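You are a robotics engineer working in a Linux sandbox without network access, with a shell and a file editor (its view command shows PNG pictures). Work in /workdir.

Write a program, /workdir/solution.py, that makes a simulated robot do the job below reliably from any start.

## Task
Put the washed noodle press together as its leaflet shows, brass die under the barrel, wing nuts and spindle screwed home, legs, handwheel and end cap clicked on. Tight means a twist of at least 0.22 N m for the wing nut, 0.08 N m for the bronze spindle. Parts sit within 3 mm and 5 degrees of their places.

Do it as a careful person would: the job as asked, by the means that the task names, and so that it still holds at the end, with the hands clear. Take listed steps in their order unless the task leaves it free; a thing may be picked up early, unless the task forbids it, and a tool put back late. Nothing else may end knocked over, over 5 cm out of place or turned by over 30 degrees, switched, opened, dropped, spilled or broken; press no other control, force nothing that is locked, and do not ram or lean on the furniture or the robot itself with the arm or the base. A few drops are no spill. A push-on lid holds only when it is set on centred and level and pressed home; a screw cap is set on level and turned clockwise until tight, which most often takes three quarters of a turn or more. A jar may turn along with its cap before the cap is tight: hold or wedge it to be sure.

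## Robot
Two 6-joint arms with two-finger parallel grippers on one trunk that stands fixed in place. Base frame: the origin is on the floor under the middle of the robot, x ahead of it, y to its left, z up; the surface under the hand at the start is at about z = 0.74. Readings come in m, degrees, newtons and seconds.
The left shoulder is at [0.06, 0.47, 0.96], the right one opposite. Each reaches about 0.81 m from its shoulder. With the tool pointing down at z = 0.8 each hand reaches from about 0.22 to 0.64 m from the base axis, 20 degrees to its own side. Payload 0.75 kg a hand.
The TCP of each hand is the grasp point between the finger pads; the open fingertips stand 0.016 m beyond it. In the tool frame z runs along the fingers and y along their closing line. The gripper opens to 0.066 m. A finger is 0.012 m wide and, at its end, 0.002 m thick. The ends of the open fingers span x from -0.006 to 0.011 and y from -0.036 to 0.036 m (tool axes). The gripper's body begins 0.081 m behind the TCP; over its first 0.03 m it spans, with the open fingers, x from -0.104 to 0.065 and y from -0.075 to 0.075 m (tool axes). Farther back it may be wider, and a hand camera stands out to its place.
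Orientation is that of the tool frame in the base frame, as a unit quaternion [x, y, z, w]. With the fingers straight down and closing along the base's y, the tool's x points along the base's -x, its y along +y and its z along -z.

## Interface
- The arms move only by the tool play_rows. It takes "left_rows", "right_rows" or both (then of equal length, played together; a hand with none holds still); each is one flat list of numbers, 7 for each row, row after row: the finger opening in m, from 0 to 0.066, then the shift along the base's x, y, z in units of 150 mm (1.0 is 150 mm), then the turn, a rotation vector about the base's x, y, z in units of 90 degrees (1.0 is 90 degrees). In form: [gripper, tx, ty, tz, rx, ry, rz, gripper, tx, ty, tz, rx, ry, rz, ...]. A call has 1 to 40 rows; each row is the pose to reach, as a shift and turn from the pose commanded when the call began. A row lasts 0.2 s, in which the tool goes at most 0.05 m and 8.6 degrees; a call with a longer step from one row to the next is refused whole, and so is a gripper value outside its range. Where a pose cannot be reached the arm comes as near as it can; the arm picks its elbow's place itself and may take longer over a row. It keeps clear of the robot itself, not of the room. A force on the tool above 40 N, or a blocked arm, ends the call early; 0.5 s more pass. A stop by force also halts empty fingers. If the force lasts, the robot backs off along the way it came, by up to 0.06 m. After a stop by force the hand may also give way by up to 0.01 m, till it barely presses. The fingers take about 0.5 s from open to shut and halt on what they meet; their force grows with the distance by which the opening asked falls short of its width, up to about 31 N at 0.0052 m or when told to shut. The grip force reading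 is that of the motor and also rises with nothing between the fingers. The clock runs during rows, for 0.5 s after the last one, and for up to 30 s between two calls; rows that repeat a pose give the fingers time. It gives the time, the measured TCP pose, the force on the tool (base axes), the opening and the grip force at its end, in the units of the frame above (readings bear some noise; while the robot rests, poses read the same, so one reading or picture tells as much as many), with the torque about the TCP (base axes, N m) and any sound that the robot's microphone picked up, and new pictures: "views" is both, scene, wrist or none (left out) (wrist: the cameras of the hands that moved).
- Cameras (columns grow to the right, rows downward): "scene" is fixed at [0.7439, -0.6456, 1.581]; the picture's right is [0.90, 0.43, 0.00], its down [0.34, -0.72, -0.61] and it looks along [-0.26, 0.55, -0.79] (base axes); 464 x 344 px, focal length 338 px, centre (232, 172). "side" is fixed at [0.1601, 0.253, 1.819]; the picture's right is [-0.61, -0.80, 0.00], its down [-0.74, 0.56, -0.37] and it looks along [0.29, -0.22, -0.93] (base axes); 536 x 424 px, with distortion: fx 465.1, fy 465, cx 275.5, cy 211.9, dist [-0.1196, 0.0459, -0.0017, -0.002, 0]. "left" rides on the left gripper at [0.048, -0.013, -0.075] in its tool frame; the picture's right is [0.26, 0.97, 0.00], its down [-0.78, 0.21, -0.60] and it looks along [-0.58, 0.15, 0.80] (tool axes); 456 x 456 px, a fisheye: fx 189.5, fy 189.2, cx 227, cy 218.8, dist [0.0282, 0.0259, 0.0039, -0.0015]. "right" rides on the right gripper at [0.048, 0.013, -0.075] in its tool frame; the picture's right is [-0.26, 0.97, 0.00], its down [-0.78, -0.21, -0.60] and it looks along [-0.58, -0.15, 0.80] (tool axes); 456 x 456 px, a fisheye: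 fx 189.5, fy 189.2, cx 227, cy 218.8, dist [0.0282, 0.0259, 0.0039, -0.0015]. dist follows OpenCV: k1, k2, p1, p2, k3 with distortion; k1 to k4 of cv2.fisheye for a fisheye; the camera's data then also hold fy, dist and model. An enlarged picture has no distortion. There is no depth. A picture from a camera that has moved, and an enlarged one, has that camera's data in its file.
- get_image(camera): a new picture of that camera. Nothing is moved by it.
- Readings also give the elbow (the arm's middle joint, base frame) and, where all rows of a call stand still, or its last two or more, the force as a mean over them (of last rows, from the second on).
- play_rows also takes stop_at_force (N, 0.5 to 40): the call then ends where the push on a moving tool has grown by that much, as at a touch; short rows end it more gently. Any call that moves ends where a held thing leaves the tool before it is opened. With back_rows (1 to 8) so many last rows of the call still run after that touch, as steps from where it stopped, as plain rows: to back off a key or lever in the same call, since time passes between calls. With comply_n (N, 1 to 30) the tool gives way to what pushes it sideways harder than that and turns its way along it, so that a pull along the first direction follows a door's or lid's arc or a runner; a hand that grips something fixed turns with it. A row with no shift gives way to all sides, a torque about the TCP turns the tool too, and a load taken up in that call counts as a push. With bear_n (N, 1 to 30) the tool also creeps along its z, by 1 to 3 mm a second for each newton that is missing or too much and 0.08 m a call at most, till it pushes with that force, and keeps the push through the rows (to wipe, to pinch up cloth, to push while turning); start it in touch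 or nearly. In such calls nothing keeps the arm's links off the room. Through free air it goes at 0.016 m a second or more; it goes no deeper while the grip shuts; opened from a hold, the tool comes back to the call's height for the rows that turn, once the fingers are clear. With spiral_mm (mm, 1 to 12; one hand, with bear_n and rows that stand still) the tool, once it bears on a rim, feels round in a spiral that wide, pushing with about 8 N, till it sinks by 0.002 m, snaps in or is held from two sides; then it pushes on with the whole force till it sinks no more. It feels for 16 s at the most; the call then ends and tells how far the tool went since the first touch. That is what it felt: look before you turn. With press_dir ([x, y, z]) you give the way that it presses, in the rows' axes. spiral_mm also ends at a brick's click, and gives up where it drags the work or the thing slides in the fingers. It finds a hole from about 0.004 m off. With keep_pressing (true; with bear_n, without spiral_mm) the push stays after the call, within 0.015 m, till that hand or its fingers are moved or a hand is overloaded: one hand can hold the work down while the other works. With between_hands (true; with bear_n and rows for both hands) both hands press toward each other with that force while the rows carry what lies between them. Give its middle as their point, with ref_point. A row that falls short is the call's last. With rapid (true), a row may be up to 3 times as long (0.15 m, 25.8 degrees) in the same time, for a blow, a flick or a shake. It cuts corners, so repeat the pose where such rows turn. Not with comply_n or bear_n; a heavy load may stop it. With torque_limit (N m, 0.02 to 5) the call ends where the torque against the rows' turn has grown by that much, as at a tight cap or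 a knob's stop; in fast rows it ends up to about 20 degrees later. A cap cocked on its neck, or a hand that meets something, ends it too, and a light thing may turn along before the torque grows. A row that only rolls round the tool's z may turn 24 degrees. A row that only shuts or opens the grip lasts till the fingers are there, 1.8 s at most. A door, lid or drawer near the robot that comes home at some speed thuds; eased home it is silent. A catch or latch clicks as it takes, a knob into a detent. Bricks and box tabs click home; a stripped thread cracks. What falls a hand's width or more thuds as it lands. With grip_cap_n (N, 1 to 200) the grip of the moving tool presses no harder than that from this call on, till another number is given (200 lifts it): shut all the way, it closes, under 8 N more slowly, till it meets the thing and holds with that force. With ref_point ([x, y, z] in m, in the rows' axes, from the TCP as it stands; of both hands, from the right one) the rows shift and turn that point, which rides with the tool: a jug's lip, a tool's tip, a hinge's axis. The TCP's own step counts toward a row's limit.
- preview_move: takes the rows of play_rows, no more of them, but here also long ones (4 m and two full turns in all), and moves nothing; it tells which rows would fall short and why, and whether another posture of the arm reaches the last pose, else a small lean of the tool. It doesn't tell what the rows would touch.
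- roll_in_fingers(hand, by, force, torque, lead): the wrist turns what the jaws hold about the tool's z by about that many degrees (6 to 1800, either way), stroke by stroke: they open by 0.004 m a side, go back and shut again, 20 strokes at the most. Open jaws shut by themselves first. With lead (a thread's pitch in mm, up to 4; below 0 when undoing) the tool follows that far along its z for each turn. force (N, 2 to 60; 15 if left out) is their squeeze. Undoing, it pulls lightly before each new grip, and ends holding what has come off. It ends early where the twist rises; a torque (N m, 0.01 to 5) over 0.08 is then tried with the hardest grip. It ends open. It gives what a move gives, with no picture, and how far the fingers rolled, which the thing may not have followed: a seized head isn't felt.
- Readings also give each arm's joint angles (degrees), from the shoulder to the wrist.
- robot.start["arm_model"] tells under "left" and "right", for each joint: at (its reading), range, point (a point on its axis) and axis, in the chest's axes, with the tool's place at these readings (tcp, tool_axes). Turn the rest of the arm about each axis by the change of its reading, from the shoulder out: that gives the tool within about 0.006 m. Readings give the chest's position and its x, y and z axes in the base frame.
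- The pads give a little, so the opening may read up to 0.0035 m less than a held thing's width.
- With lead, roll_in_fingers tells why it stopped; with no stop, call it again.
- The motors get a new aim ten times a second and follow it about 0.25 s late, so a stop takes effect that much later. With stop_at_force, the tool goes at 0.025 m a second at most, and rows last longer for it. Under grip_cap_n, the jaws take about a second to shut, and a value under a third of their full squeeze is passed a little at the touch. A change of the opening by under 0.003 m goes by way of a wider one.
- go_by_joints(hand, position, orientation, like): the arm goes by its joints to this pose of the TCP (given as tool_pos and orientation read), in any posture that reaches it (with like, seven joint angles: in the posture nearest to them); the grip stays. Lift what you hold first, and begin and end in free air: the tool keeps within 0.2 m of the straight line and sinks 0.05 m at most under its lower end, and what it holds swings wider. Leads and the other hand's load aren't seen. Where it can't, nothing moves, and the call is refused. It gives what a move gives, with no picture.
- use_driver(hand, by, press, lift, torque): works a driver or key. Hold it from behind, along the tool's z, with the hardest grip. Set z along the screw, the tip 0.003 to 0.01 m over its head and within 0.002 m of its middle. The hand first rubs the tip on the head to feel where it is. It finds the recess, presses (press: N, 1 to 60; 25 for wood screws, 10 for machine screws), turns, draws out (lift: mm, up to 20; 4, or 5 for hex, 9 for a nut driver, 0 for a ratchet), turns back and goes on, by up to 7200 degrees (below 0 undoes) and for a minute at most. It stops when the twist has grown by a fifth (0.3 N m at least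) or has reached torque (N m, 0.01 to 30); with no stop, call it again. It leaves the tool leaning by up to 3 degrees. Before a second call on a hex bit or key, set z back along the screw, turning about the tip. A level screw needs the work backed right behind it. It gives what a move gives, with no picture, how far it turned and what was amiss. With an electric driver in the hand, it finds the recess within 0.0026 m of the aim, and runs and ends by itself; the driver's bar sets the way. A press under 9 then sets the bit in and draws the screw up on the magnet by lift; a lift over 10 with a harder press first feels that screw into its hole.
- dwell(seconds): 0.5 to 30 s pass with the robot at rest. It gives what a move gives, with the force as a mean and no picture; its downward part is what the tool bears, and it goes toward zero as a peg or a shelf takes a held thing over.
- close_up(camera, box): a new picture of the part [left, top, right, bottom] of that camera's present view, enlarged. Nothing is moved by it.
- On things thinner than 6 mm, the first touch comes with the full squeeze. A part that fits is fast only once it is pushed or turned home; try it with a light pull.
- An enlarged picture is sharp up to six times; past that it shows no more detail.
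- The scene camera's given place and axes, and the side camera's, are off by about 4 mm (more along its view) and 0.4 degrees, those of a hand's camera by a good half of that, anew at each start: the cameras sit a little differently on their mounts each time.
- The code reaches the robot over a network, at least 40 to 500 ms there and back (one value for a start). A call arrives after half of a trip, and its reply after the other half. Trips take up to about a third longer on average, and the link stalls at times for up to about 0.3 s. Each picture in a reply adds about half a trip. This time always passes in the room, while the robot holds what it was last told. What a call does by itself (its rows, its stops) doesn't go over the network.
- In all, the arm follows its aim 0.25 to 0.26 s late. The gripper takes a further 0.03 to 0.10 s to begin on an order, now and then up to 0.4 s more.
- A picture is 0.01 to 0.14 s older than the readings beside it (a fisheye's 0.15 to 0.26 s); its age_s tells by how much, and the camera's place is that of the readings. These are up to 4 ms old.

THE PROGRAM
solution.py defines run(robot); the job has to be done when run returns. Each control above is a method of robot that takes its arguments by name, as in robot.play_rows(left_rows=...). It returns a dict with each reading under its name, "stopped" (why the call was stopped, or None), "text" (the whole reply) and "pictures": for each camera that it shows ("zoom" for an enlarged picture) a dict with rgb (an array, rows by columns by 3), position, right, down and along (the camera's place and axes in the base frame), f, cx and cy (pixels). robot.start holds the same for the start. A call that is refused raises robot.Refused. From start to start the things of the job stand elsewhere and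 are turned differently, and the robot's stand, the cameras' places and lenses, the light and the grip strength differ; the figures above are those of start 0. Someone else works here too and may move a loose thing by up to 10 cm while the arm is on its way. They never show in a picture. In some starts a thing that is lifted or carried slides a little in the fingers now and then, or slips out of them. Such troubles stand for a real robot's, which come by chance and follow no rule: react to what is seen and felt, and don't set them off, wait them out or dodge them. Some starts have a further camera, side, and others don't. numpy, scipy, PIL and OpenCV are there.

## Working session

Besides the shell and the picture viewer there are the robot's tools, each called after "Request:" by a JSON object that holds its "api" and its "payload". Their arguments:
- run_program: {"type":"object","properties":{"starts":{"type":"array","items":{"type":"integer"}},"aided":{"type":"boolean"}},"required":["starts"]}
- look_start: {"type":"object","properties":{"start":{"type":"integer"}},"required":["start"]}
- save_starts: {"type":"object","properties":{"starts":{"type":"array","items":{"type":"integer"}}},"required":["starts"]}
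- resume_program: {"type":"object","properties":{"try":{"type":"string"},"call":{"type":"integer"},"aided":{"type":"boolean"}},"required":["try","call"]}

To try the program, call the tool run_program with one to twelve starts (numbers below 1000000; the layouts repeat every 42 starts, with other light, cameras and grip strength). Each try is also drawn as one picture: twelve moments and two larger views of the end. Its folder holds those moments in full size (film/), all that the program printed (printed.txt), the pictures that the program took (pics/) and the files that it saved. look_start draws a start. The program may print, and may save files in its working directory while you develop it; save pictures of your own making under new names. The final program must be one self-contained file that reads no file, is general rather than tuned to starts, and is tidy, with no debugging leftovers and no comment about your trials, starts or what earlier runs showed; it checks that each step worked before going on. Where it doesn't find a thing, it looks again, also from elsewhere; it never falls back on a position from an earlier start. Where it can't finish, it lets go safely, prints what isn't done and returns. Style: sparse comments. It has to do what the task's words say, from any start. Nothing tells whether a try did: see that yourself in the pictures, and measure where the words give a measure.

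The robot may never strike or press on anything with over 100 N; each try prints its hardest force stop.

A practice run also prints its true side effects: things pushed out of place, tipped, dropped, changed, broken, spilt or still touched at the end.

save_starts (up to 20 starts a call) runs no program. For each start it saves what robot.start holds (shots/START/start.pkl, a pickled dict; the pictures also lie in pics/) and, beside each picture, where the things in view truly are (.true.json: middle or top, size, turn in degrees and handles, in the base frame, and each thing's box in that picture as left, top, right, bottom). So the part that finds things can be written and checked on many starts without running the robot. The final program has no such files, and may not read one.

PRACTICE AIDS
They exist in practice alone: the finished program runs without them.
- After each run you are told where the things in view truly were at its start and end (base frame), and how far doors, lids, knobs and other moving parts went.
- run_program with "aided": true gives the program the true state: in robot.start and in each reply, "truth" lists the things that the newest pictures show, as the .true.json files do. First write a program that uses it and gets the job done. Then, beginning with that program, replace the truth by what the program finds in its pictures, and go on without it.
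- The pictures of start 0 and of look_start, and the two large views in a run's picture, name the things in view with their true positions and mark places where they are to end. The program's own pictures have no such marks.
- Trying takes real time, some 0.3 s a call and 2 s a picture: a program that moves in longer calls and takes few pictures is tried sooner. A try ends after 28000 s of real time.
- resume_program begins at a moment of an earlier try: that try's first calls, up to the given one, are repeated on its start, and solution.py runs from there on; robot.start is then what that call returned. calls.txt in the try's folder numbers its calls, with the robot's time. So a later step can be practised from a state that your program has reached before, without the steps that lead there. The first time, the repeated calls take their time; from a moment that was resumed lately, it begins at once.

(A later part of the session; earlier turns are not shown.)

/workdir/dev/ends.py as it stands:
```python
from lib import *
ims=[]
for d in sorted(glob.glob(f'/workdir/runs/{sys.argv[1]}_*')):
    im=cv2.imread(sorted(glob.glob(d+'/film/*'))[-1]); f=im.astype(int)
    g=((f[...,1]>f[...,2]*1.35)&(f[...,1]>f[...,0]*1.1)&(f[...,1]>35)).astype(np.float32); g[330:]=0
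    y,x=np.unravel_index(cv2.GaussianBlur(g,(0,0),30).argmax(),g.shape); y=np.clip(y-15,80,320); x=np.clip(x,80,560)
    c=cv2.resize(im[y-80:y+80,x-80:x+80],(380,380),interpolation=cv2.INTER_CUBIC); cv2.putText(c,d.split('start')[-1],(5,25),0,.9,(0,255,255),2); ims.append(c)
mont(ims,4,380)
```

Request:
{"api": "run_program", "payload": {"starts": [1011,1029,1030,1031,1032,1033,1034,1035,1036,1037,1038,1039]}}

```text
start 1011: the program ran to its end; ended at 2396 s after 1237 calls; force stops 0; side effects: none; picture: runs/046_start1011/film.png
truly, at the start (base frame, m): green press base middle [0.509, 0.003, 0.756], turned -88.0 degrees; white catch dish middle [0.332, 0.297, 0.754], turned -104.0 degrees; press table middle [0.565, 0.257, 0.807], turned 97.0 degrees; brass die middle [0.32, 0.035, 0.749], turned -111.0 degrees; black die middle [0.305, -0.087, 0.749], turned -107.0 degrees; white die middle [0.297, -0.17, 0.749], turned -166.0 degrees; orange seal middle [0.325, 0.112, 0.752], turned -90.0 degrees; steel barrel middle [0.362, 0.197, 0.775], turned -81.0 degrees; cream piston middle [0.508, -0.163, 0.778], turned -112.0 degrees; blue barrel lid middle [0.494, -0.255, 0.748], turned 178.0 degrees; green yoke middle [0.602, -0.224, 0.747], turned -87.0 degrees; steel leg middle [0.422, 0.351, 0.775], turned -157.0 degrees; steel leg middle [0.438, 0.251, 0.775], turned 62.0 degrees; steel leg middle [0.476, 0.209, 0.775], turned 92.0 degrees; steel leg middle [0.451, 0.153, 0.775], turned -103.0 degrees; wing nut middle [0.375, -0.241, 0.749], turned 146.0 degrees
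truly, at the end (base frame, m): green press base middle [0.509, 0.003, 0.756], turned -88.0 degrees; white catch dish middle [0.539, 0.003, 0.77], turned 68.0 degrees; press table middle [0.539, 0.005, 0.883], turned 91.0 degrees; brass die middle [0.539, 0.005, 0.833], turned 31.0 degrees; black die middle [0.453, 0.041, 0.765], turned -5.0 degrees; white die middle [0.456, -0.038, 0.765], turned 36.0 degrees; orange seal middle [0.539, 0.005, 0.826], turned 170.0 degrees; steel barrel middle [0.539, 0.005, 0.864], turned 137.0 degrees; cream piston middle [0.539, 0.006, 0.88], turned 168.0 degrees; blue barrel lid middle [0.539, 0.006, 0.901], turned 138.0 degrees; green yoke middle [0.538, 0.004, 0.931], turned -89.0 degrees; steel leg middle [0.505, -0.077, 0.792], turned 25.0 degrees; steel leg middle [0.5, 0.083, 0.792], turned 14.0 degrees; steel leg middle [0.572, 0.085, 0.792], turned 133.0 degrees; steel leg middle [0.577, -0.075, 0.792], turned -133.0 degrees; wing nut middle [0.54, -0.053, 0.947], turned -3.0 degrees
barrel: it is not where it was
wing nut: tight after 6.13 turns, 0.2 mm from its place
wing nut: tight after 6.14 turns, 0.0 mm from its place
spindle: tight after 4.2 turns of the hand, 0.0 mm from its place
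The press is assembled.

start 1029: the program ran to its end; ended at 2502 s after 1221 calls; force stops 0; side effects: none; picture: runs/046_start1029/film.png
truly, at the start (base frame, m): green press base middle [0.495, 0.042, 0.756], turned -90.0 degrees; white catch dish middle [0.327, 0.357, 0.754], turned 74.0 degrees; press table middle [0.572, 0.315, 0.807], turned -110.0 degrees; brass die middle [0.3, 0.042, 0.749], turned -29.0 degrees; black die middle [0.368, -0.009, 0.749], turned 1.0 degrees; white die middle [0.352, -0.074, 0.749], turned 5.0 degrees; orange seal middle [0.331, 0.142, 0.752], turned -91.0 degrees; steel barrel middle [0.318, 0.249, 0.775], turned 75.0 degrees; cream piston middle [0.492, -0.118, 0.778], turned -90.0 degrees; blue barrel lid middle [0.514, -0.205, 0.748], turned -97.0 degrees; green yoke middle [0.619, -0.09, 0.747], turned -94.0 degrees; steel leg middle [0.447, 0.411, 0.775], turned 24.0 degrees; steel leg middle [0.46, 0.342, 0.775], turned -125.0 degrees; steel leg middle [0.403, 0.215, 0.775], turned 178.0 degrees; steel leg middle [0.446, 0.215, 0.775], turned -130.0 degrees; wing nut middle [0.322, -0.252, 0.749], turned -41.0 degrees
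truly, at the end (base frame, m): green press base middle [0.495, 0.042, 0.756], turned -90.0 degrees; white catch dish middle [0.526, 0.041, 0.77], turned -47.0 degrees; press table middle [0.526, 0.042, 0.883], turned 90.0 degrees; brass die middle [0.525, 0.042, 0.833], turned 112.0 degrees; black die middle [0.44, 0.083, 0.765], turned 52.0 degrees; white die middle [0.44, 0.001, 0.765], turned 25.0 degrees; orange seal middle [0.525, 0.042, 0.826], turned -145.0 degrees; steel barrel middle [0.525, 0.042, 0.864], turned -55.0 degrees; cream piston middle [0.525, 0.041, 0.88], turned -174.0 degrees; blue barrel lid middle [0.525, 0.041, 0.901], turned -125.0 degrees; green yoke middle [0.526, 0.042, 0.931], turned -91.0 degrees; steel leg middle [0.489, -0.038, 0.792], turned -116.0 degrees; steel leg middle [0.561, -0.038, 0.792], turned 155.0 degrees; steel leg middle [0.489, 0.122, 0.792], turned 148.0 degrees; wing nut middle [0.525, -0.016, 0.947], turned -162.0 degrees; wing nut middle [0.526, 0.1, 0.947], turned -1.0 degrees
piston: it did not go in
wing nut: tight after 6.09 turns, 0.0 mm from its place
wing nut: it is not where it was
wing nut: tight after 6.15 turns, 0.0 mm from its place
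spindle: tight after 4.5 turns of the hand, 0.0 mm from its place
end cap: it is not where it was
The press is assembled.

start 1030: the program ran to its end; ended at 3612 s after 1635 calls; force stops 0; side effects: none; picture: runs/046_start1030/film.png
truly, at the start (base frame, m): green press base middle [0.534, 0.096, 0.756], turned -100.0 degrees; white catch dish middle [0.324, 0.39, 0.754], turned -79.0 degrees; press table middle [0.562, 0.371, 0.807], turned -83.0 degrees; brass die middle [0.322, 0.122, 0.749], turned -114.0 degrees; black die middle [0.327, 0.022, 0.749], turned -78.0 degrees; white die middle [0.317, -0.064, 0.749], turned 169.0 degrees; orange seal middle [0.326, 0.202, 0.752], turned -96.0 degrees; steel barrel middle [0.332, 0.288, 0.775], turned -89.0 degrees; cream piston middle [0.409, -0.096, 0.778], turned -164.0 degrees; blue barrel lid middle [0.5, -0.08, 0.748], turned -77.0 degrees; green yoke middle [0.611, -0.133, 0.747], turned -84.0 degrees; steel leg middle [0.455, 0.436, 0.775], turned -77.0 degrees; steel leg middle [0.459, 0.277, 0.775], turned -27.0 degrees; steel leg middle [0.425, 0.334, 0.775], turned 23.0 degrees; steel leg middle [0.393, 0.119, 0.775], turned -74.0 degrees; wing nut middle [0.324, -0.301, 0.749], turned 6.0 degrees
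truly, at the end (base frame, m): green press base middle [0.534, 0.096, 0.756], turned -100.0 degrees; white catch dish middle [0.564, 0.091, 0.77], turned 116.0 degrees; press table middle [0.563, 0.09, 0.883], turned -100.0 degrees; brass die middle [0.564, 0.09, 0.833], turned 179.0 degrees; black die middle [0.487, 0.144, 0.765], turned -68.0 degrees; white die middle [0.473, 0.065, 0.765], turned 179.0 degrees; orange seal middle [0.564, 0.09, 0.826], turned -166.0 degrees; steel barrel middle [0.564, 0.09, 0.864], turned 117.0 degrees; cream piston middle [0.564, 0.09, 0.88], turned -112.0 degrees; blue barrel lid middle [0.563, 0.09, 0.901], turned -136.0 degrees; green yoke middle [0.563, 0.091, 0.931], turned -100.0 degrees; steel leg middle [0.542, 0.176, 0.792], turned -3.0 degrees; steel leg middle [0.514, 0.018, 0.792], turned -138.0 degrees; steel leg middle [0.613, 0.163, 0.792], turned -85.0 degrees; steel leg middle [0.585, 0.006, 0.792], turned -154.0 degrees; wing nut middle [0.574, 0.147, 0.947], turned 106.0 degrees
leg: the left arm was stopped (stopped in row 12 (left hand): the held thing left the tool; the commanded pose is now the measured one)
dish: it is not where it was
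wing nut: tight after 6.20 turns, 0.0 mm from its place
wing nut: tight after 6.13 turns, 0.0 mm from its place
spindle: it did not go in
spindle: it did not go in
spindle: tight after 4.5 turns of the hand, 0.0 mm from its place
The press is assembled.

start 1031: the program ran to its end; ended at 2426 s after 1277 calls; force stops 0; side effects: none; picture: runs/046_start1031/film.png
truly, at the start (base frame, m): green press base middle [0.491, -0.046, 0.756], turned 180.0 degrees; white catch dish middle [0.333, 0.292, 0.754], turned -89.0 degrees; press table middle [0.635, 0.305, 0.807], turned 15.0 degrees; brass die middle [0.323, -0.039, 0.749], turned 10.0 degrees; black die middle [0.5, 0.149, 0.749], turned 69.0 degrees; white die middle [0.313, -0.289, 0.749], turned -33.0 degrees; orange seal middle [0.331, 0.093, 0.752], turned -67.0 degrees; steel barrel middle [0.589, 0.149, 0.775], turned -97.0 degrees; cream piston middle [0.46, -0.17, 0.778], turned -90.0 degrees; blue barrel lid middle [0.5, -0.244, 0.748], turned -87.0 degrees; green yoke middle [0.622, -0.252, 0.747], turned 103.0 degrees; steel leg middle [0.492, 0.32, 0.775], turned -97.0 degrees; steel leg middle [0.443, 0.287, 0.775], turned -122.0 degrees; steel leg middle [0.331, 0.207, 0.775], turned -52.0 degrees; steel leg middle [0.429, 0.151, 0.775], turned 108.0 degrees; wing nut middle [0.535, -0.429, 0.749], turned -68.0 degrees
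truly, at the end (base frame, m): green press base middle [0.491, -0.046, 0.756], turned 180.0 degrees; white catch dish middle [0.491, -0.077, 0.77], turned 10.0 degrees; press table middle [0.491, -0.076, 0.883], turned -1.0 degrees; brass die middle [0.491, -0.076, 0.833], turned -72.0 degrees; black die middle [0.532, 0.008, 0.765], turned -11.0 degrees; white die middle [0.452, 0.009, 0.765], turned -35.0 degrees; orange seal middle [0.491, -0.076, 0.826], turned -79.0 degrees; steel barrel middle [0.491, -0.076, 0.864], turned 151.0 degrees; cream piston middle [0.492, -0.076, 0.88], turned -141.0 degrees; blue barrel lid middle [0.492, -0.076, 0.901], turned -18.0 degrees; green yoke middle [0.491, -0.075, 0.931], turned -1.0 degrees; steel leg middle [0.411, -0.039, 0.792], turned -177.0 degrees; steel leg middle [0.411, -0.111, 0.792], turned 98.0 degrees; steel leg middle [0.571, -0.112, 0.792], turned -132.0 degrees; steel leg middle [0.571, -0.04, 0.792], turned 27.0 degrees; wing nut middle [0.549, -0.077, 0.947], turned 7.0 degrees
piston: it did not go in
lid: it is not where it was
wing nut: tight after 6.09 turns, 0.0 mm from its place
wing nut: tight after 6.11 turns, 0.0 mm from its place
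spindle: tight after 4.7 turns of the hand, 0.0 mm from its place
The press is assembled.

start 1032: the program ran to its end; ended at 2396 s after 1352 calls; force stops 0; side effects: none; picture: runs/046_start1032/film.png
truly, at the start (base frame, m): green press base middle [0.528, 0.133, 0.756], turned 86.0 degrees; white catch dish middle [0.351, 0.485, 0.754], turned 91.0 degrees; press table middle [0.594, 0.388, 0.807], turned -95.0 degrees; brass die middle [0.355, 0.169, 0.749], turned 91.0 degrees; black die middle [0.333, -0.117, 0.749], turned 41.0 degrees; white die middle [0.372, 0.074, 0.749], turned 47.0 degrees; orange seal middle [0.302, 0.278, 0.752], turned -115.0 degrees; steel barrel middle [0.339, 0.38, 0.775], turned -81.0 degrees; cream piston middle [0.484, -0.168, 0.778], turned -17.0 degrees; blue barrel lid middle [0.533, -0.04, 0.748], turned 124.0 degrees; green yoke middle [0.647, -0.083, 0.747], turned -81.0 degrees; steel leg middle [0.466, 0.468, 0.775], turned 68.0 degrees; steel leg middle [0.509, 0.416, 0.775], turned -88.0 degrees; steel leg middle [0.449, 0.419, 0.775], turned -82.0 degrees; steel leg middle [0.494, 0.351, 0.775], turned 109.0 degrees; wing nut middle [0.3, 0.007, 0.749], turned -114.0 degrees
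truly, at the end (base frame, m): green press base middle [0.528, 0.132, 0.756], turned 86.0 degrees; white catch dish middle [0.499, 0.134, 0.77], turned -23.0 degrees; press table middle [0.498, 0.134, 0.883], turned -94.0 degrees; brass die middle [0.499, 0.134, 0.833], turned 88.0 degrees; black die middle [0.581, 0.088, 0.765], turned 17.0 degrees; white die middle [0.587, 0.169, 0.765], turned 103.0 degrees; orange seal middle [0.498, 0.134, 0.826], turned -130.0 degrees; steel barrel middle [0.498, 0.134, 0.864], turned 165.0 degrees; cream piston middle [0.498, 0.134, 0.88], turned 40.0 degrees; blue barrel lid middle [0.499, 0.134, 0.901], turned 140.0 degrees; green yoke middle [0.499, 0.134, 0.931], turned -94.0 degrees; steel leg middle [0.54, 0.212, 0.792], turned 5.0 degrees; steel leg middle [0.457, 0.057, 0.792], turned -102.0 degrees; steel leg middle [0.468, 0.217, 0.792], turned -107.0 degrees; steel leg middle [0.529, 0.052, 0.792], turned 135.0 degrees; wing nut middle [0.494, 0.076, 0.947], turned -69.0 degrees
The press will bar the way to the ring of the black die, so that die goes in first.
The press will bar the way to the ring of the white die, so that die goes in first.
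table: it did not go in
piston: it is not where it was
wing nut: tight after 6.15 turns, 0.0 mm from its place
wing nut: tight after 6.15 turns, 0.2 mm from its place
spindle: tight after 5.0 turns of the hand, 0.0 mm from its place
The press is assembled.

start 1033: the program ran to its end; ended at 2305 s after 1258 calls; force stops 0; side effects: none; picture: runs/046_start1033/film.png
truly, at the start (base frame, m): green press base middle [0.495, -0.008, 0.756], turned -90.0 degrees; white catch dish middle [0.365, 0.298, 0.754], turned 13.0 degrees; press table middle [0.589, 0.259, 0.807], turned -89.0 degrees; brass die middle [0.63, -0.066, 0.749], turned -107.0 degrees; black die middle [0.349, -0.058, 0.749], turned 71.0 degrees; white die middle [0.355, -0.129, 0.749], turned 165.0 degrees; orange seal middle [0.309, 0.07, 0.752], turned -89.0 degrees; steel barrel middle [0.381, 0.199, 0.775], turned -82.0 degrees; cream piston middle [0.436, -0.192, 0.778], turned -104.0 degrees; blue barrel lid middle [0.474, -0.274, 0.748], turned -82.0 degrees; green yoke middle [0.59, -0.238, 0.747], turned -85.0 degrees; steel leg middle [0.506, 0.34, 0.775], turned 175.0 degrees; steel leg middle [0.473, 0.182, 0.775], turned 94.0 degrees; steel leg middle [0.455, 0.253, 0.775], turned 3.0 degrees; steel leg middle [0.359, 0.003, 0.775], turned 5.0 degrees; wing nut middle [0.674, -0.299, 0.749], turned -126.0 degrees
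truly, at the end (base frame, m): green press base middle [0.495, -0.008, 0.756], turned -90.0 degrees; white catch dish middle [0.525, -0.008, 0.77], turned -168.0 degrees; press table middle [0.525, -0.008, 0.883], turned -90.0 degrees; brass die middle [0.525, -0.007, 0.833], turned -140.0 degrees; black die middle [0.44, 0.032, 0.765], turned 130.0 degrees; white die middle [0.44, -0.048, 0.765], turned -166.0 degrees; orange seal middle [0.525, -0.007, 0.826], turned 161.0 degrees; steel barrel middle [0.525, -0.007, 0.864], turned -38.0 degrees; cream piston middle [0.526, -0.008, 0.88], turned -38.0 degrees; blue barrel lid middle [0.526, -0.007, 0.901], turned 64.0 degrees; green yoke middle [0.525, -0.007, 0.931], turned -91.0 degrees; steel leg middle [0.489, 0.072, 0.792], turned 114.0 degrees; steel leg middle [0.561, -0.088, 0.792], turned 73.0 degrees; steel leg middle [0.489, -0.088, 0.792], turned 72.0 degrees; steel leg middle [0.561, 0.072, 0.792], turned -14.0 degrees; wing nut middle [0.525, -0.066, 0.947], turned -173.0 degrees
barrel: it is not where it was
wing nut: tight after 6.10 turns, 0.3 mm from its place
wing nut: tight after 6.14 turns, 0.1 mm from its place
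spindle: tight after 4.5 turns of the hand, 0.0 mm from its place
The press is assembled.

start 1034: the program ran to its end; ended at 3040 s after 1520 calls; force stops 0; side effects: none; picture: runs/046_start1034/film.png
truly, at the start (base frame, m): green press base middle [0.546, 0.084, 0.756], turned -84.0 degrees; white catch dish middle [0.376, 0.413, 0.754], turned -95.0 degrees; press table middle [0.692, 0.411, 0.807], turned 180.0 degrees; brass die middle [0.638, 0.239, 0.749], turned -94.0 degrees; black die middle [0.372, 0.053, 0.749], turned -54.0 degrees; white die middle [0.378, -0.059, 0.749], turned -117.0 degrees; orange seal middle [0.385, 0.165, 0.752], turned -96.0 degrees; steel barrel middle [0.415, 0.298, 0.775], turned -81.0 degrees; cream piston middle [0.454, -0.143, 0.778], turned -88.0 degrees; blue barrel lid middle [0.569, -0.173, 0.748], turned -61.0 degrees; green yoke middle [0.649, -0.128, 0.747], turned -94.0 degrees; steel leg middle [0.467, 0.429, 0.775], turned -170.0 degrees; steel leg middle [0.543, 0.368, 0.775], turned 84.0 degrees; steel leg middle [0.512, 0.306, 0.775], turned -84.0 degrees; steel leg middle [0.52, 0.262, 0.775], turned 146.0 degrees; wing nut middle [0.386, -0.239, 0.749], turned 177.0 degrees
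truly, at the end (base frame, m): green press base middle [0.546, 0.084, 0.756], turned -84.0 degrees; white catch dish middle [0.577, 0.087, 0.77], turned 123.0 degrees; press table middle [0.576, 0.087, 0.883], turned 96.0 degrees; brass die middle [0.576, 0.086, 0.833], turned -28.0 degrees; black die middle [0.488, 0.117, 0.765], turned -38.0 degrees; white die middle [0.497, 0.038, 0.765], turned -91.0 degrees; orange seal middle [0.577, 0.086, 0.826], turned -164.0 degrees; steel barrel middle [0.577, 0.087, 0.864], turned 146.0 degrees; cream piston middle [0.577, 0.086, 0.88], turned -40.0 degrees; blue barrel lid middle [0.576, 0.086, 0.901], turned -25.0 degrees; green yoke middle [0.576, 0.087, 0.931], turned -84.0 degrees; steel leg middle [0.532, 0.163, 0.792], turned 136.0 degrees; steel leg middle [0.549, 0.004, 0.792], turned -30.0 degrees; steel leg middle [0.603, 0.171, 0.792], turned -128.0 degrees; steel leg middle [0.621, 0.011, 0.792], turned 42.0 degrees; wing nut middle [0.57, 0.144, 0.947], turned 116.0 degrees
wing nut: tight after 6.12 turns, 0.1 mm from its place
wing nut: tight after 6.09 turns, 0.1 mm from its place
spindle: tight after 4.3 turns of the hand, 0.0 mm from its place
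The press is assembled.

start 1035: the program ran to its end; ended at 2505 s after 1353 calls; force stops 0; side effects: none; picture: runs/046_start1035/film.png
truly, at the start (base frame, m): green press base middle [0.471, -0.101, 0.756], turned -85.0 degrees; white catch dish middle [0.332, 0.227, 0.754], turned 175.0 degrees; press table middle [0.549, 0.134, 0.807], turned 70.0 degrees; brass die middle [0.307, -0.06, 0.749], turned -80.0 degrees; black die middle [0.31, -0.135, 0.749], turned 160.0 degrees; white die middle [0.31, -0.236, 0.749], turned -77.0 degrees; orange seal middle [0.313, 0.02, 0.752], turned -80.0 degrees; steel barrel middle [0.325, 0.106, 0.775], turned -104.0 degrees; cream piston middle [0.754, -0.377, 0.778], turned 52.0 degrees; blue barrel lid middle [0.479, -0.367, 0.748], turned 88.0 degrees; green yoke middle [0.562, -0.324, 0.747], turned -87.0 degrees; steel leg middle [0.492, 0.268, 0.775], turned -91.0 degrees; steel leg middle [0.431, 0.243, 0.775], turned -74.0 degrees; steel leg middle [0.394, 0.038, 0.775], turned -81.0 degrees; steel leg middle [0.439, 0.06, 0.775], turned -1.0 degrees; wing nut middle [0.433, -0.294, 0.749], turned -92.0 degrees
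truly, at the end (base frame, m): green press base middle [0.471, -0.101, 0.756], turned -85.0 degrees; white catch dish middle [0.501, -0.1, 0.77], turned 10.0 degrees; press table middle [0.501, -0.098, 0.883], turned 94.0 degrees; brass die middle [0.501, -0.098, 0.833], turned 15.0 degrees; black die middle [0.413, -0.067, 0.765], turned -155.0 degrees; white die middle [0.42, -0.145, 0.765], turned 57.0 degrees; orange seal middle [0.5, -0.099, 0.826], turned -87.0 degrees; steel barrel middle [0.501, -0.099, 0.864], turned -99.0 degrees; cream piston middle [0.501, -0.099, 0.88], turned 35.0 degrees; blue barrel lid middle [0.501, -0.099, 0.901], turned -100.0 degrees; green yoke middle [0.501, -0.098, 0.931], turned -86.0 degrees; steel leg middle [0.471, -0.181, 0.792], turned -56.0 degrees; steel leg middle [0.543, -0.176, 0.792], turned -110.0 degrees; steel leg middle [0.53, -0.016, 0.792], turned -66.0 degrees; steel leg middle [0.459, -0.022, 0.792], turned -27.0 degrees; wing nut middle [0.496, -0.041, 0.947], turned 1.0 degrees
table: no hand can take it to its place
table: no hand can take it to its place
wing nut: tight after 6.07 turns, 0.0 mm from its place
wing nut: tight after 6.12 turns, 0.0 mm from its place
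spindle: tight after 4.7 turns of the hand, 0.0 mm from its place
The press is assembled.

start 1036: the program ran to its end; ended at 2182 s after 1230 calls; force stops 0; side effects: none; picture: runs/046_start1036/film.png
truly, at the start (base frame, m): green press base middle [0.495, -0.008, 0.756], turned -90.0 degrees; white catch dish middle [0.344, 0.324, 0.754], turned -1.0 degrees; press table middle [0.603, 0.302, 0.807], turned 19.0 degrees; brass die middle [0.298, 0.006, 0.749], turned -86.0 degrees; black die middle [0.307, -0.074, 0.749], turned 130.0 degrees; white die middle [0.355, -0.158, 0.749], turned -68.0 degrees; orange seal middle [0.345, 0.097, 0.752], turned -80.0 degrees; steel barrel middle [0.365, 0.188, 0.775], turned -93.0 degrees; cream piston middle [0.683, -0.344, 0.778], turned 179.0 degrees; blue barrel lid middle [0.303, -0.242, 0.748], turned 91.0 degrees; green yoke middle [0.626, -0.224, 0.747], turned -103.0 degrees; steel leg middle [0.46, 0.324, 0.775], turned -70.0 degrees; steel leg middle [0.507, 0.175, 0.775], turned -65.0 degrees; steel leg middle [0.45, 0.254, 0.775], turned -77.0 degrees; steel leg middle [0.428, 0.21, 0.775], turned -53.0 degrees; wing nut middle [0.374, -0.079, 0.749], turned 47.0 degrees
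truly, at the end (base frame, m): green press base middle [0.495, -0.008, 0.756], turned -90.0 degrees; white catch dish middle [0.526, -0.009, 0.771], turned -159.0 degrees; press table middle [0.525, -0.008, 0.883], turned 90.0 degrees; brass die middle [0.525, -0.009, 0.833], turned 144.0 degrees; black die middle [0.439, 0.033, 0.765], turned -109.0 degrees; white die middle [0.441, -0.047, 0.765], turned 142.0 degrees; orange seal middle [0.525, -0.008, 0.826], turned -179.0 degrees; steel barrel middle [0.525, -0.008, 0.864], turned -13.0 degrees; cream piston middle [0.525, -0.008, 0.88], turned 147.0 degrees; blue barrel lid middle [0.525, -0.008, 0.901], turned 21.0 degrees; green yoke middle [0.525, -0.008, 0.931], turned -90.0 degrees; steel leg middle [0.561, -0.088, 0.792], turned -179.0 degrees; steel leg middle [0.561, 0.072, 0.792], turned -118.0 degrees; steel leg middle [0.489, 0.072, 0.792], turned -36.0 degrees; steel leg middle [0.489, -0.088, 0.792], turned 27.0 degrees; wing nut middle [0.525, 0.05, 0.947], turned 102.0 degrees
yoke: the right arm was stopped (stopped in row 10 (right hand): the held thing left the tool; the commanded pose is now the measured one)
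wing nut: tight after 6.05 turns, 0.4 mm from its place
wing nut: tight after 6.08 turns, 0.0 mm from its place
spindle: tight after 4.5 turns of the hand, 0.0 mm from its place
The press is assembled.

start 1037: the program ran to its end; ended at 2184 s after 1237 calls; force stops 0; side effects: none; picture: runs/046_start1037/film.png
truly, at the start (base frame, m): green press base middle [0.482, 0.007, 0.756], turned -98.0 degrees; white catch dish middle [0.334, 0.327, 0.754], turned 80.0 degrees; press table middle [0.577, 0.248, 0.807], turned -106.0 degrees; brass die middle [0.31, 0.017, 0.749], turned -75.0 degrees; black die middle [0.332, -0.071, 0.749], turned -90.0 degrees; white die middle [0.29, -0.134, 0.749], turned -93.0 degrees; orange seal middle [0.302, 0.104, 0.752], turned -93.0 degrees; steel barrel middle [0.345, 0.197, 0.775], turned -75.0 degrees; cream piston middle [0.405, -0.181, 0.778], turned -20.0 degrees; blue barrel lid middle [0.475, -0.27, 0.748], turned -95.0 degrees; green yoke middle [0.614, -0.227, 0.747], turned -69.0 degrees; steel leg middle [0.454, 0.355, 0.775], turned 67.0 degrees; steel leg middle [0.456, 0.274, 0.775], turned 158.0 degrees; steel leg middle [0.447, 0.203, 0.775], turned -90.0 degrees; steel leg middle [0.445, 0.16, 0.775], turned -97.0 degrees; wing nut middle [0.339, -0.245, 0.749], turned 92.0 degrees
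truly, at the end (base frame, m): green press base middle [0.482, 0.007, 0.756], turned -98.0 degrees; white catch dish middle [0.512, 0.003, 0.77], turned -62.0 degrees; press table middle [0.512, 0.003, 0.883], turned -98.0 degrees; brass die middle [0.512, 0.002, 0.833], turned 53.0 degrees; black die middle [0.434, 0.054, 0.765], turned 2.0 degrees; white die middle [0.422, -0.026, 0.765], turned -41.0 degrees; orange seal middle [0.512, 0.003, 0.826], turned 94.0 degrees; steel barrel middle [0.512, 0.002, 0.864], turned -3.0 degrees; cream piston middle [0.513, 0.002, 0.88], turned 43.0 degrees; blue barrel lid middle [0.512, 0.003, 0.901], turned -121.0 degrees; green yoke middle [0.511, 0.003, 0.931], turned -99.0 degrees; steel leg middle [0.487, 0.087, 0.792], turned 89.0 degrees; steel leg middle [0.465, -0.072, 0.792], turned -140.0 degrees; steel leg middle [0.558, 0.077, 0.792], turned -18.0 degrees; steel leg middle [0.536, -0.082, 0.792], turned 164.0 degrees; wing nut middle [0.52, 0.06, 0.947], turned -178.0 degrees
lid: it is not where it was
yoke: it did not go in
wing nut: tight after 6.11 turns, 0.0 mm from its place
wing nut: tight after 6.11 turns, 0.0 mm from its place
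spindle: tight after 4.7 turns of the hand, 0.0 mm from its place
The press is assembled.

start 1038: the program ran to its end; ended at 2547 s after 1332 calls; force stops 0; side effects: none; picture: runs/046_start1038/film.png
truly, at the start (base frame, m): green press base middle [0.494, 0.106, 0.756], turned -80.0 degrees; white catch dish middle [0.317, 0.418, 0.754], turned -85.0 degrees; press table middle [0.53, 0.377, 0.807], turned -90.0 degrees; brass die middle [0.328, 0.126, 0.749], turned -68.0 degrees; black die middle [0.32, 0.049, 0.749], turned -97.0 degrees; white die middle [0.313, -0.033, 0.749], turned -74.0 degrees; orange seal middle [0.334, 0.214, 0.752], turned -98.0 degrees; steel barrel middle [0.352, 0.3, 0.775], turned -93.0 degrees; cream piston middle [0.451, -0.071, 0.778], turned 92.0 degrees; blue barrel lid middle [0.307, -0.197, 0.748], turned -176.0 degrees; green yoke middle [0.599, -0.131, 0.747], turned -89.0 degrees; steel leg middle [0.421, 0.448, 0.775], turned -113.0 degrees; steel leg middle [0.446, 0.398, 0.775], turned -100.0 degrees; steel leg middle [0.412, 0.311, 0.775], turned -91.0 degrees; steel leg middle [0.444, 0.26, 0.775], turned -97.0 degrees; wing nut middle [0.377, -0.144, 0.749], turned -85.0 degrees
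truly, at the end (base frame, m): green press base middle [0.494, 0.106, 0.756], turned -80.0 degrees; white catch dish middle [0.525, 0.111, 0.77], turned 167.0 degrees; press table middle [0.524, 0.112, 0.883], turned -81.0 degrees; brass die middle [0.524, 0.112, 0.833], turned -58.0 degrees; black die middle [0.434, 0.136, 0.765], turned 153.0 degrees; white die middle [0.447, 0.057, 0.765], turned 26.0 degrees; orange seal middle [0.524, 0.112, 0.826], turned -49.0 degrees; steel barrel middle [0.524, 0.112, 0.864], turned -53.0 degrees; cream piston middle [0.524, 0.112, 0.88], turned 164.0 degrees; blue barrel lid middle [0.525, 0.113, 0.901], turned 164.0 degrees; green yoke middle [0.524, 0.112, 0.931], turned -81.0 degrees; steel leg middle [0.475, 0.184, 0.792], turned -104.0 degrees; steel leg middle [0.502, 0.027, 0.792], turned 111.0 degrees; steel leg middle [0.546, 0.196, 0.792], turned -131.0 degrees; steel leg middle [0.573, 0.039, 0.792], turned 143.0 degrees; wing nut middle [0.515, 0.169, 0.947], turned -71.0 degrees
dish: it is not where it was
piston: it did not go in
wing nut: tight after 6.08 turns, 0.0 mm from its place
wing nut: tight after 6.11 turns, 0.0 mm from its place
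spindle: tight after 4.7 turns of the hand, 0.0 mm from its place
The press is assembled.

start 1039: the program ran to its end; ended at 2669 s after 1354 calls; force stops 0; side effects: none; picture: runs/046_start1039/film.png
truly, at the start (base frame, m): green press base middle [0.51, 0.109, 0.756], turned -93.0 degrees; white catch dish middle [0.344, 0.395, 0.754], turned 60.0 degrees; press table middle [0.558, 0.334, 0.807], turned -93.0 degrees; brass die middle [0.323, 0.045, 0.749], turned 92.0 degrees; black die middle [0.345, -0.141, 0.749], turned 8.0 degrees; white die middle [0.542, -0.08, 0.749], turned 1.0 degrees; orange seal middle [0.309, 0.129, 0.752], turned -108.0 degrees; steel barrel middle [0.348, 0.287, 0.775], turned -91.0 degrees; cream piston middle [0.464, -0.069, 0.778], turned -84.0 degrees; blue barrel lid middle [0.361, -0.061, 0.748], turned 76.0 degrees; green yoke middle [0.615, -0.112, 0.747], turned -83.0 degrees; steel leg middle [0.673, 0.358, 0.775], turned 134.0 degrees; steel leg middle [0.475, 0.308, 0.775], turned 13.0 degrees; steel leg middle [0.411, 0.309, 0.775], turned 106.0 degrees; steel leg middle [0.386, 0.211, 0.775], turned 95.0 degrees; wing nut middle [0.291, -0.304, 0.749], turned -165.0 degrees
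truly, at the end (base frame, m): green press base middle [0.51, 0.109, 0.756], turned -93.0 degrees; white catch dish middle [0.541, 0.107, 0.77], turned -38.0 degrees; press table middle [0.54, 0.107, 0.883], turned -94.0 degrees; brass die middle [0.54, 0.107, 0.833], turned -131.0 degrees; black die middle [0.458, 0.152, 0.765], turned 115.0 degrees; white die middle [0.454, 0.072, 0.765], turned 29.0 degrees; orange seal middle [0.541, 0.107, 0.826], turned 51.0 degrees; steel barrel middle [0.54, 0.107, 0.864], turned 157.0 degrees; cream piston middle [0.54, 0.108, 0.88], turned -29.0 degrees; blue barrel lid middle [0.54, 0.108, 0.901], turned 73.0 degrees; green yoke middle [0.54, 0.107, 0.931], turned 86.0 degrees; steel leg middle [0.572, 0.025, 0.792], turned 63.0 degrees; steel leg middle [0.5, 0.029, 0.792], turned -59.0 degrees; steel leg middle [0.509, 0.189, 0.792], turned 83.0 degrees; steel leg middle [0.58, 0.185, 0.792], turned 140.0 degrees; wing nut middle [0.544, 0.165, 0.947], turned 106.0 degrees
dish: it is not where it was
wing nut: tight after 6.14 turns, 0.0 mm from its place
wing nut: tight after 6.11 turns, 0.2 mm from its place
spindle: tight after 5.1 turns of the hand, 0.0 mm from its place
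The press is assembled.
```

```bash
cd /workdir && sed -e 's/y=np.clip(y-15,80,320); x=np.clip(x,80,560)/y=np.clip(y-35,100,300); x=np.clip(x,100,540)/; s/im\[y-80:y+80,x-80:x+80\]/im[y-100:y+100,x-100:x+100]/; s/380/440/g' dev/ends.py > dev/ends2.py && python3 dev/ends2.py 046 && cmp solution.py runs/046_start1039/solution.py && echo same; grep -il "thud\|crack" runs/046*/printed.txt runs/046*/calls.txt
```

```text
same
```

View /tmp/m.png

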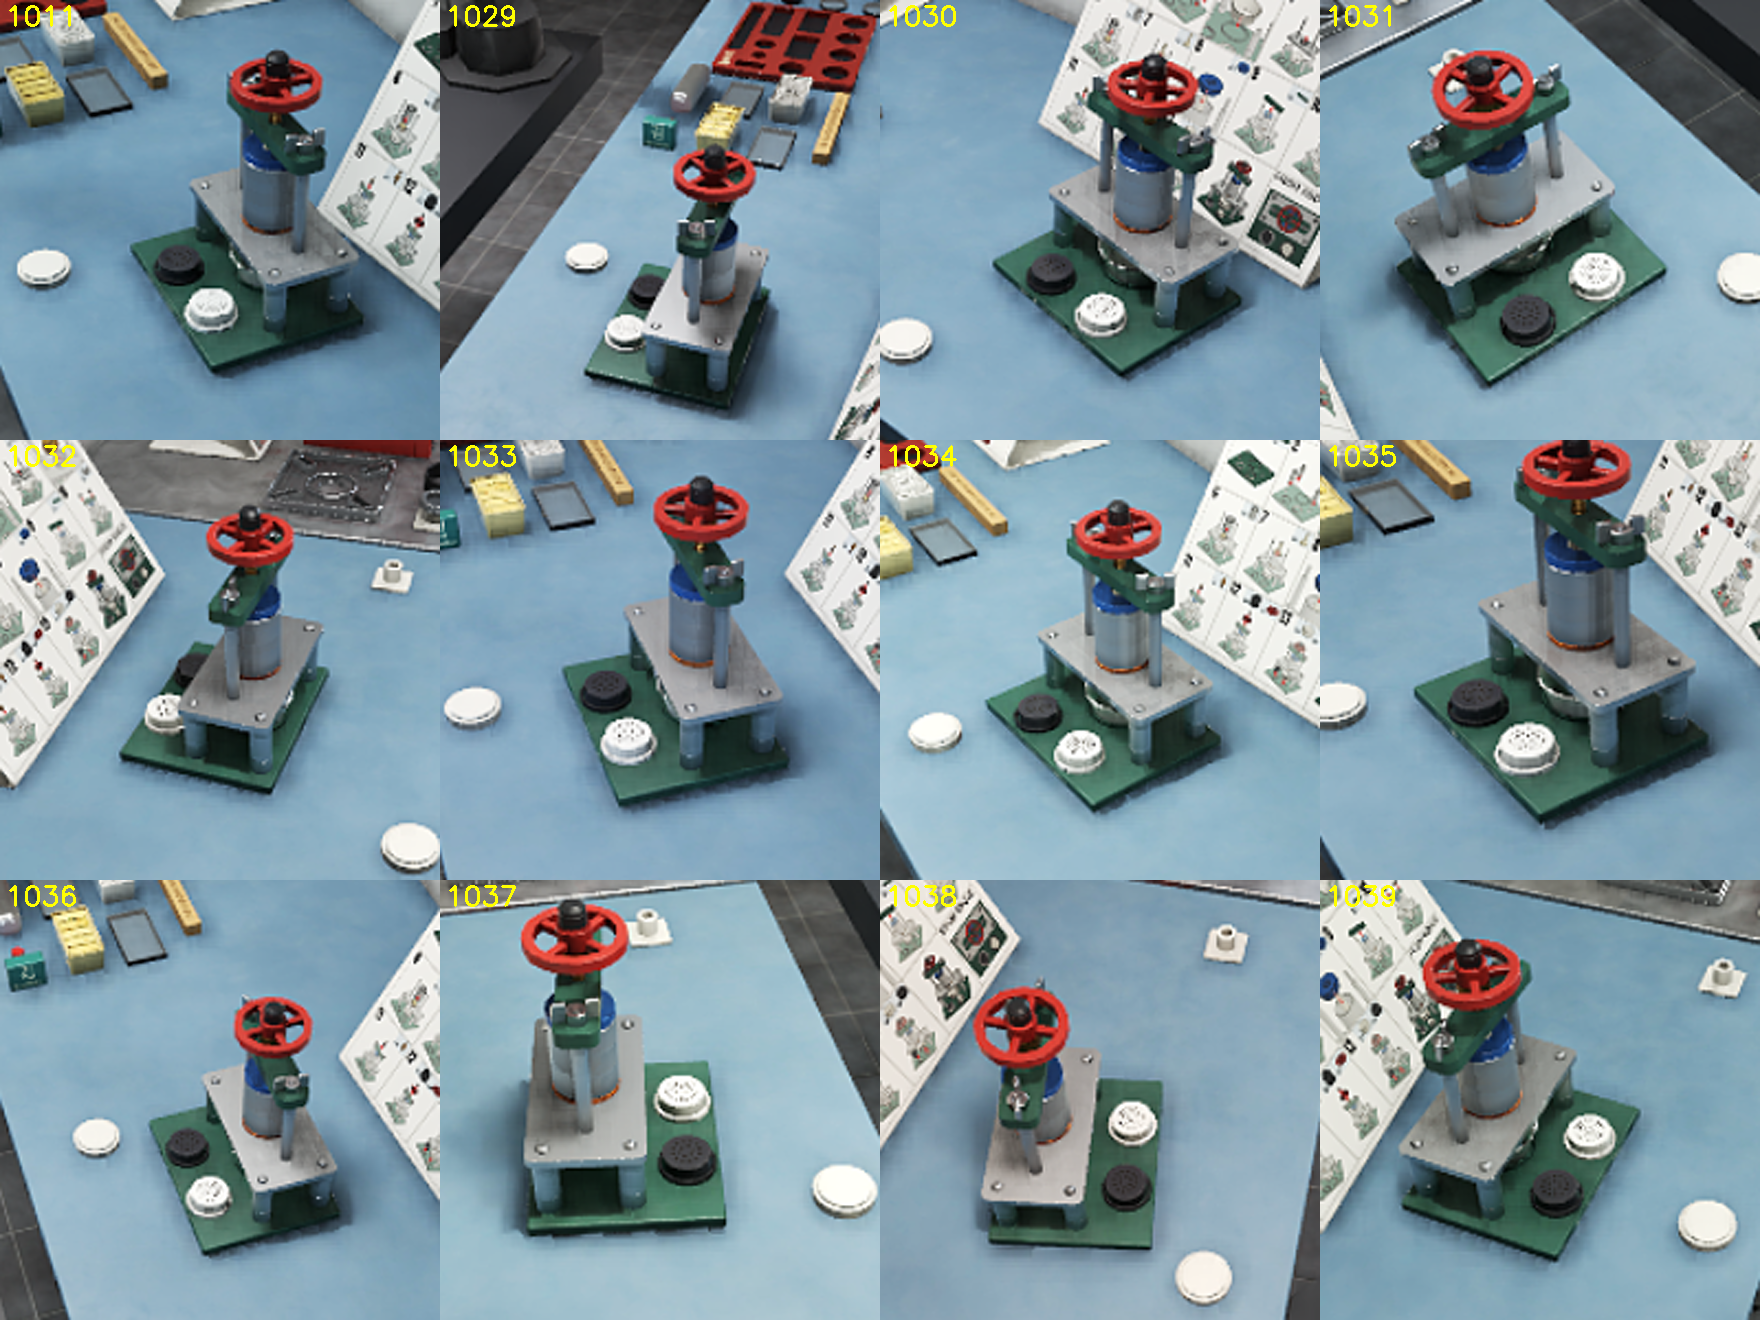

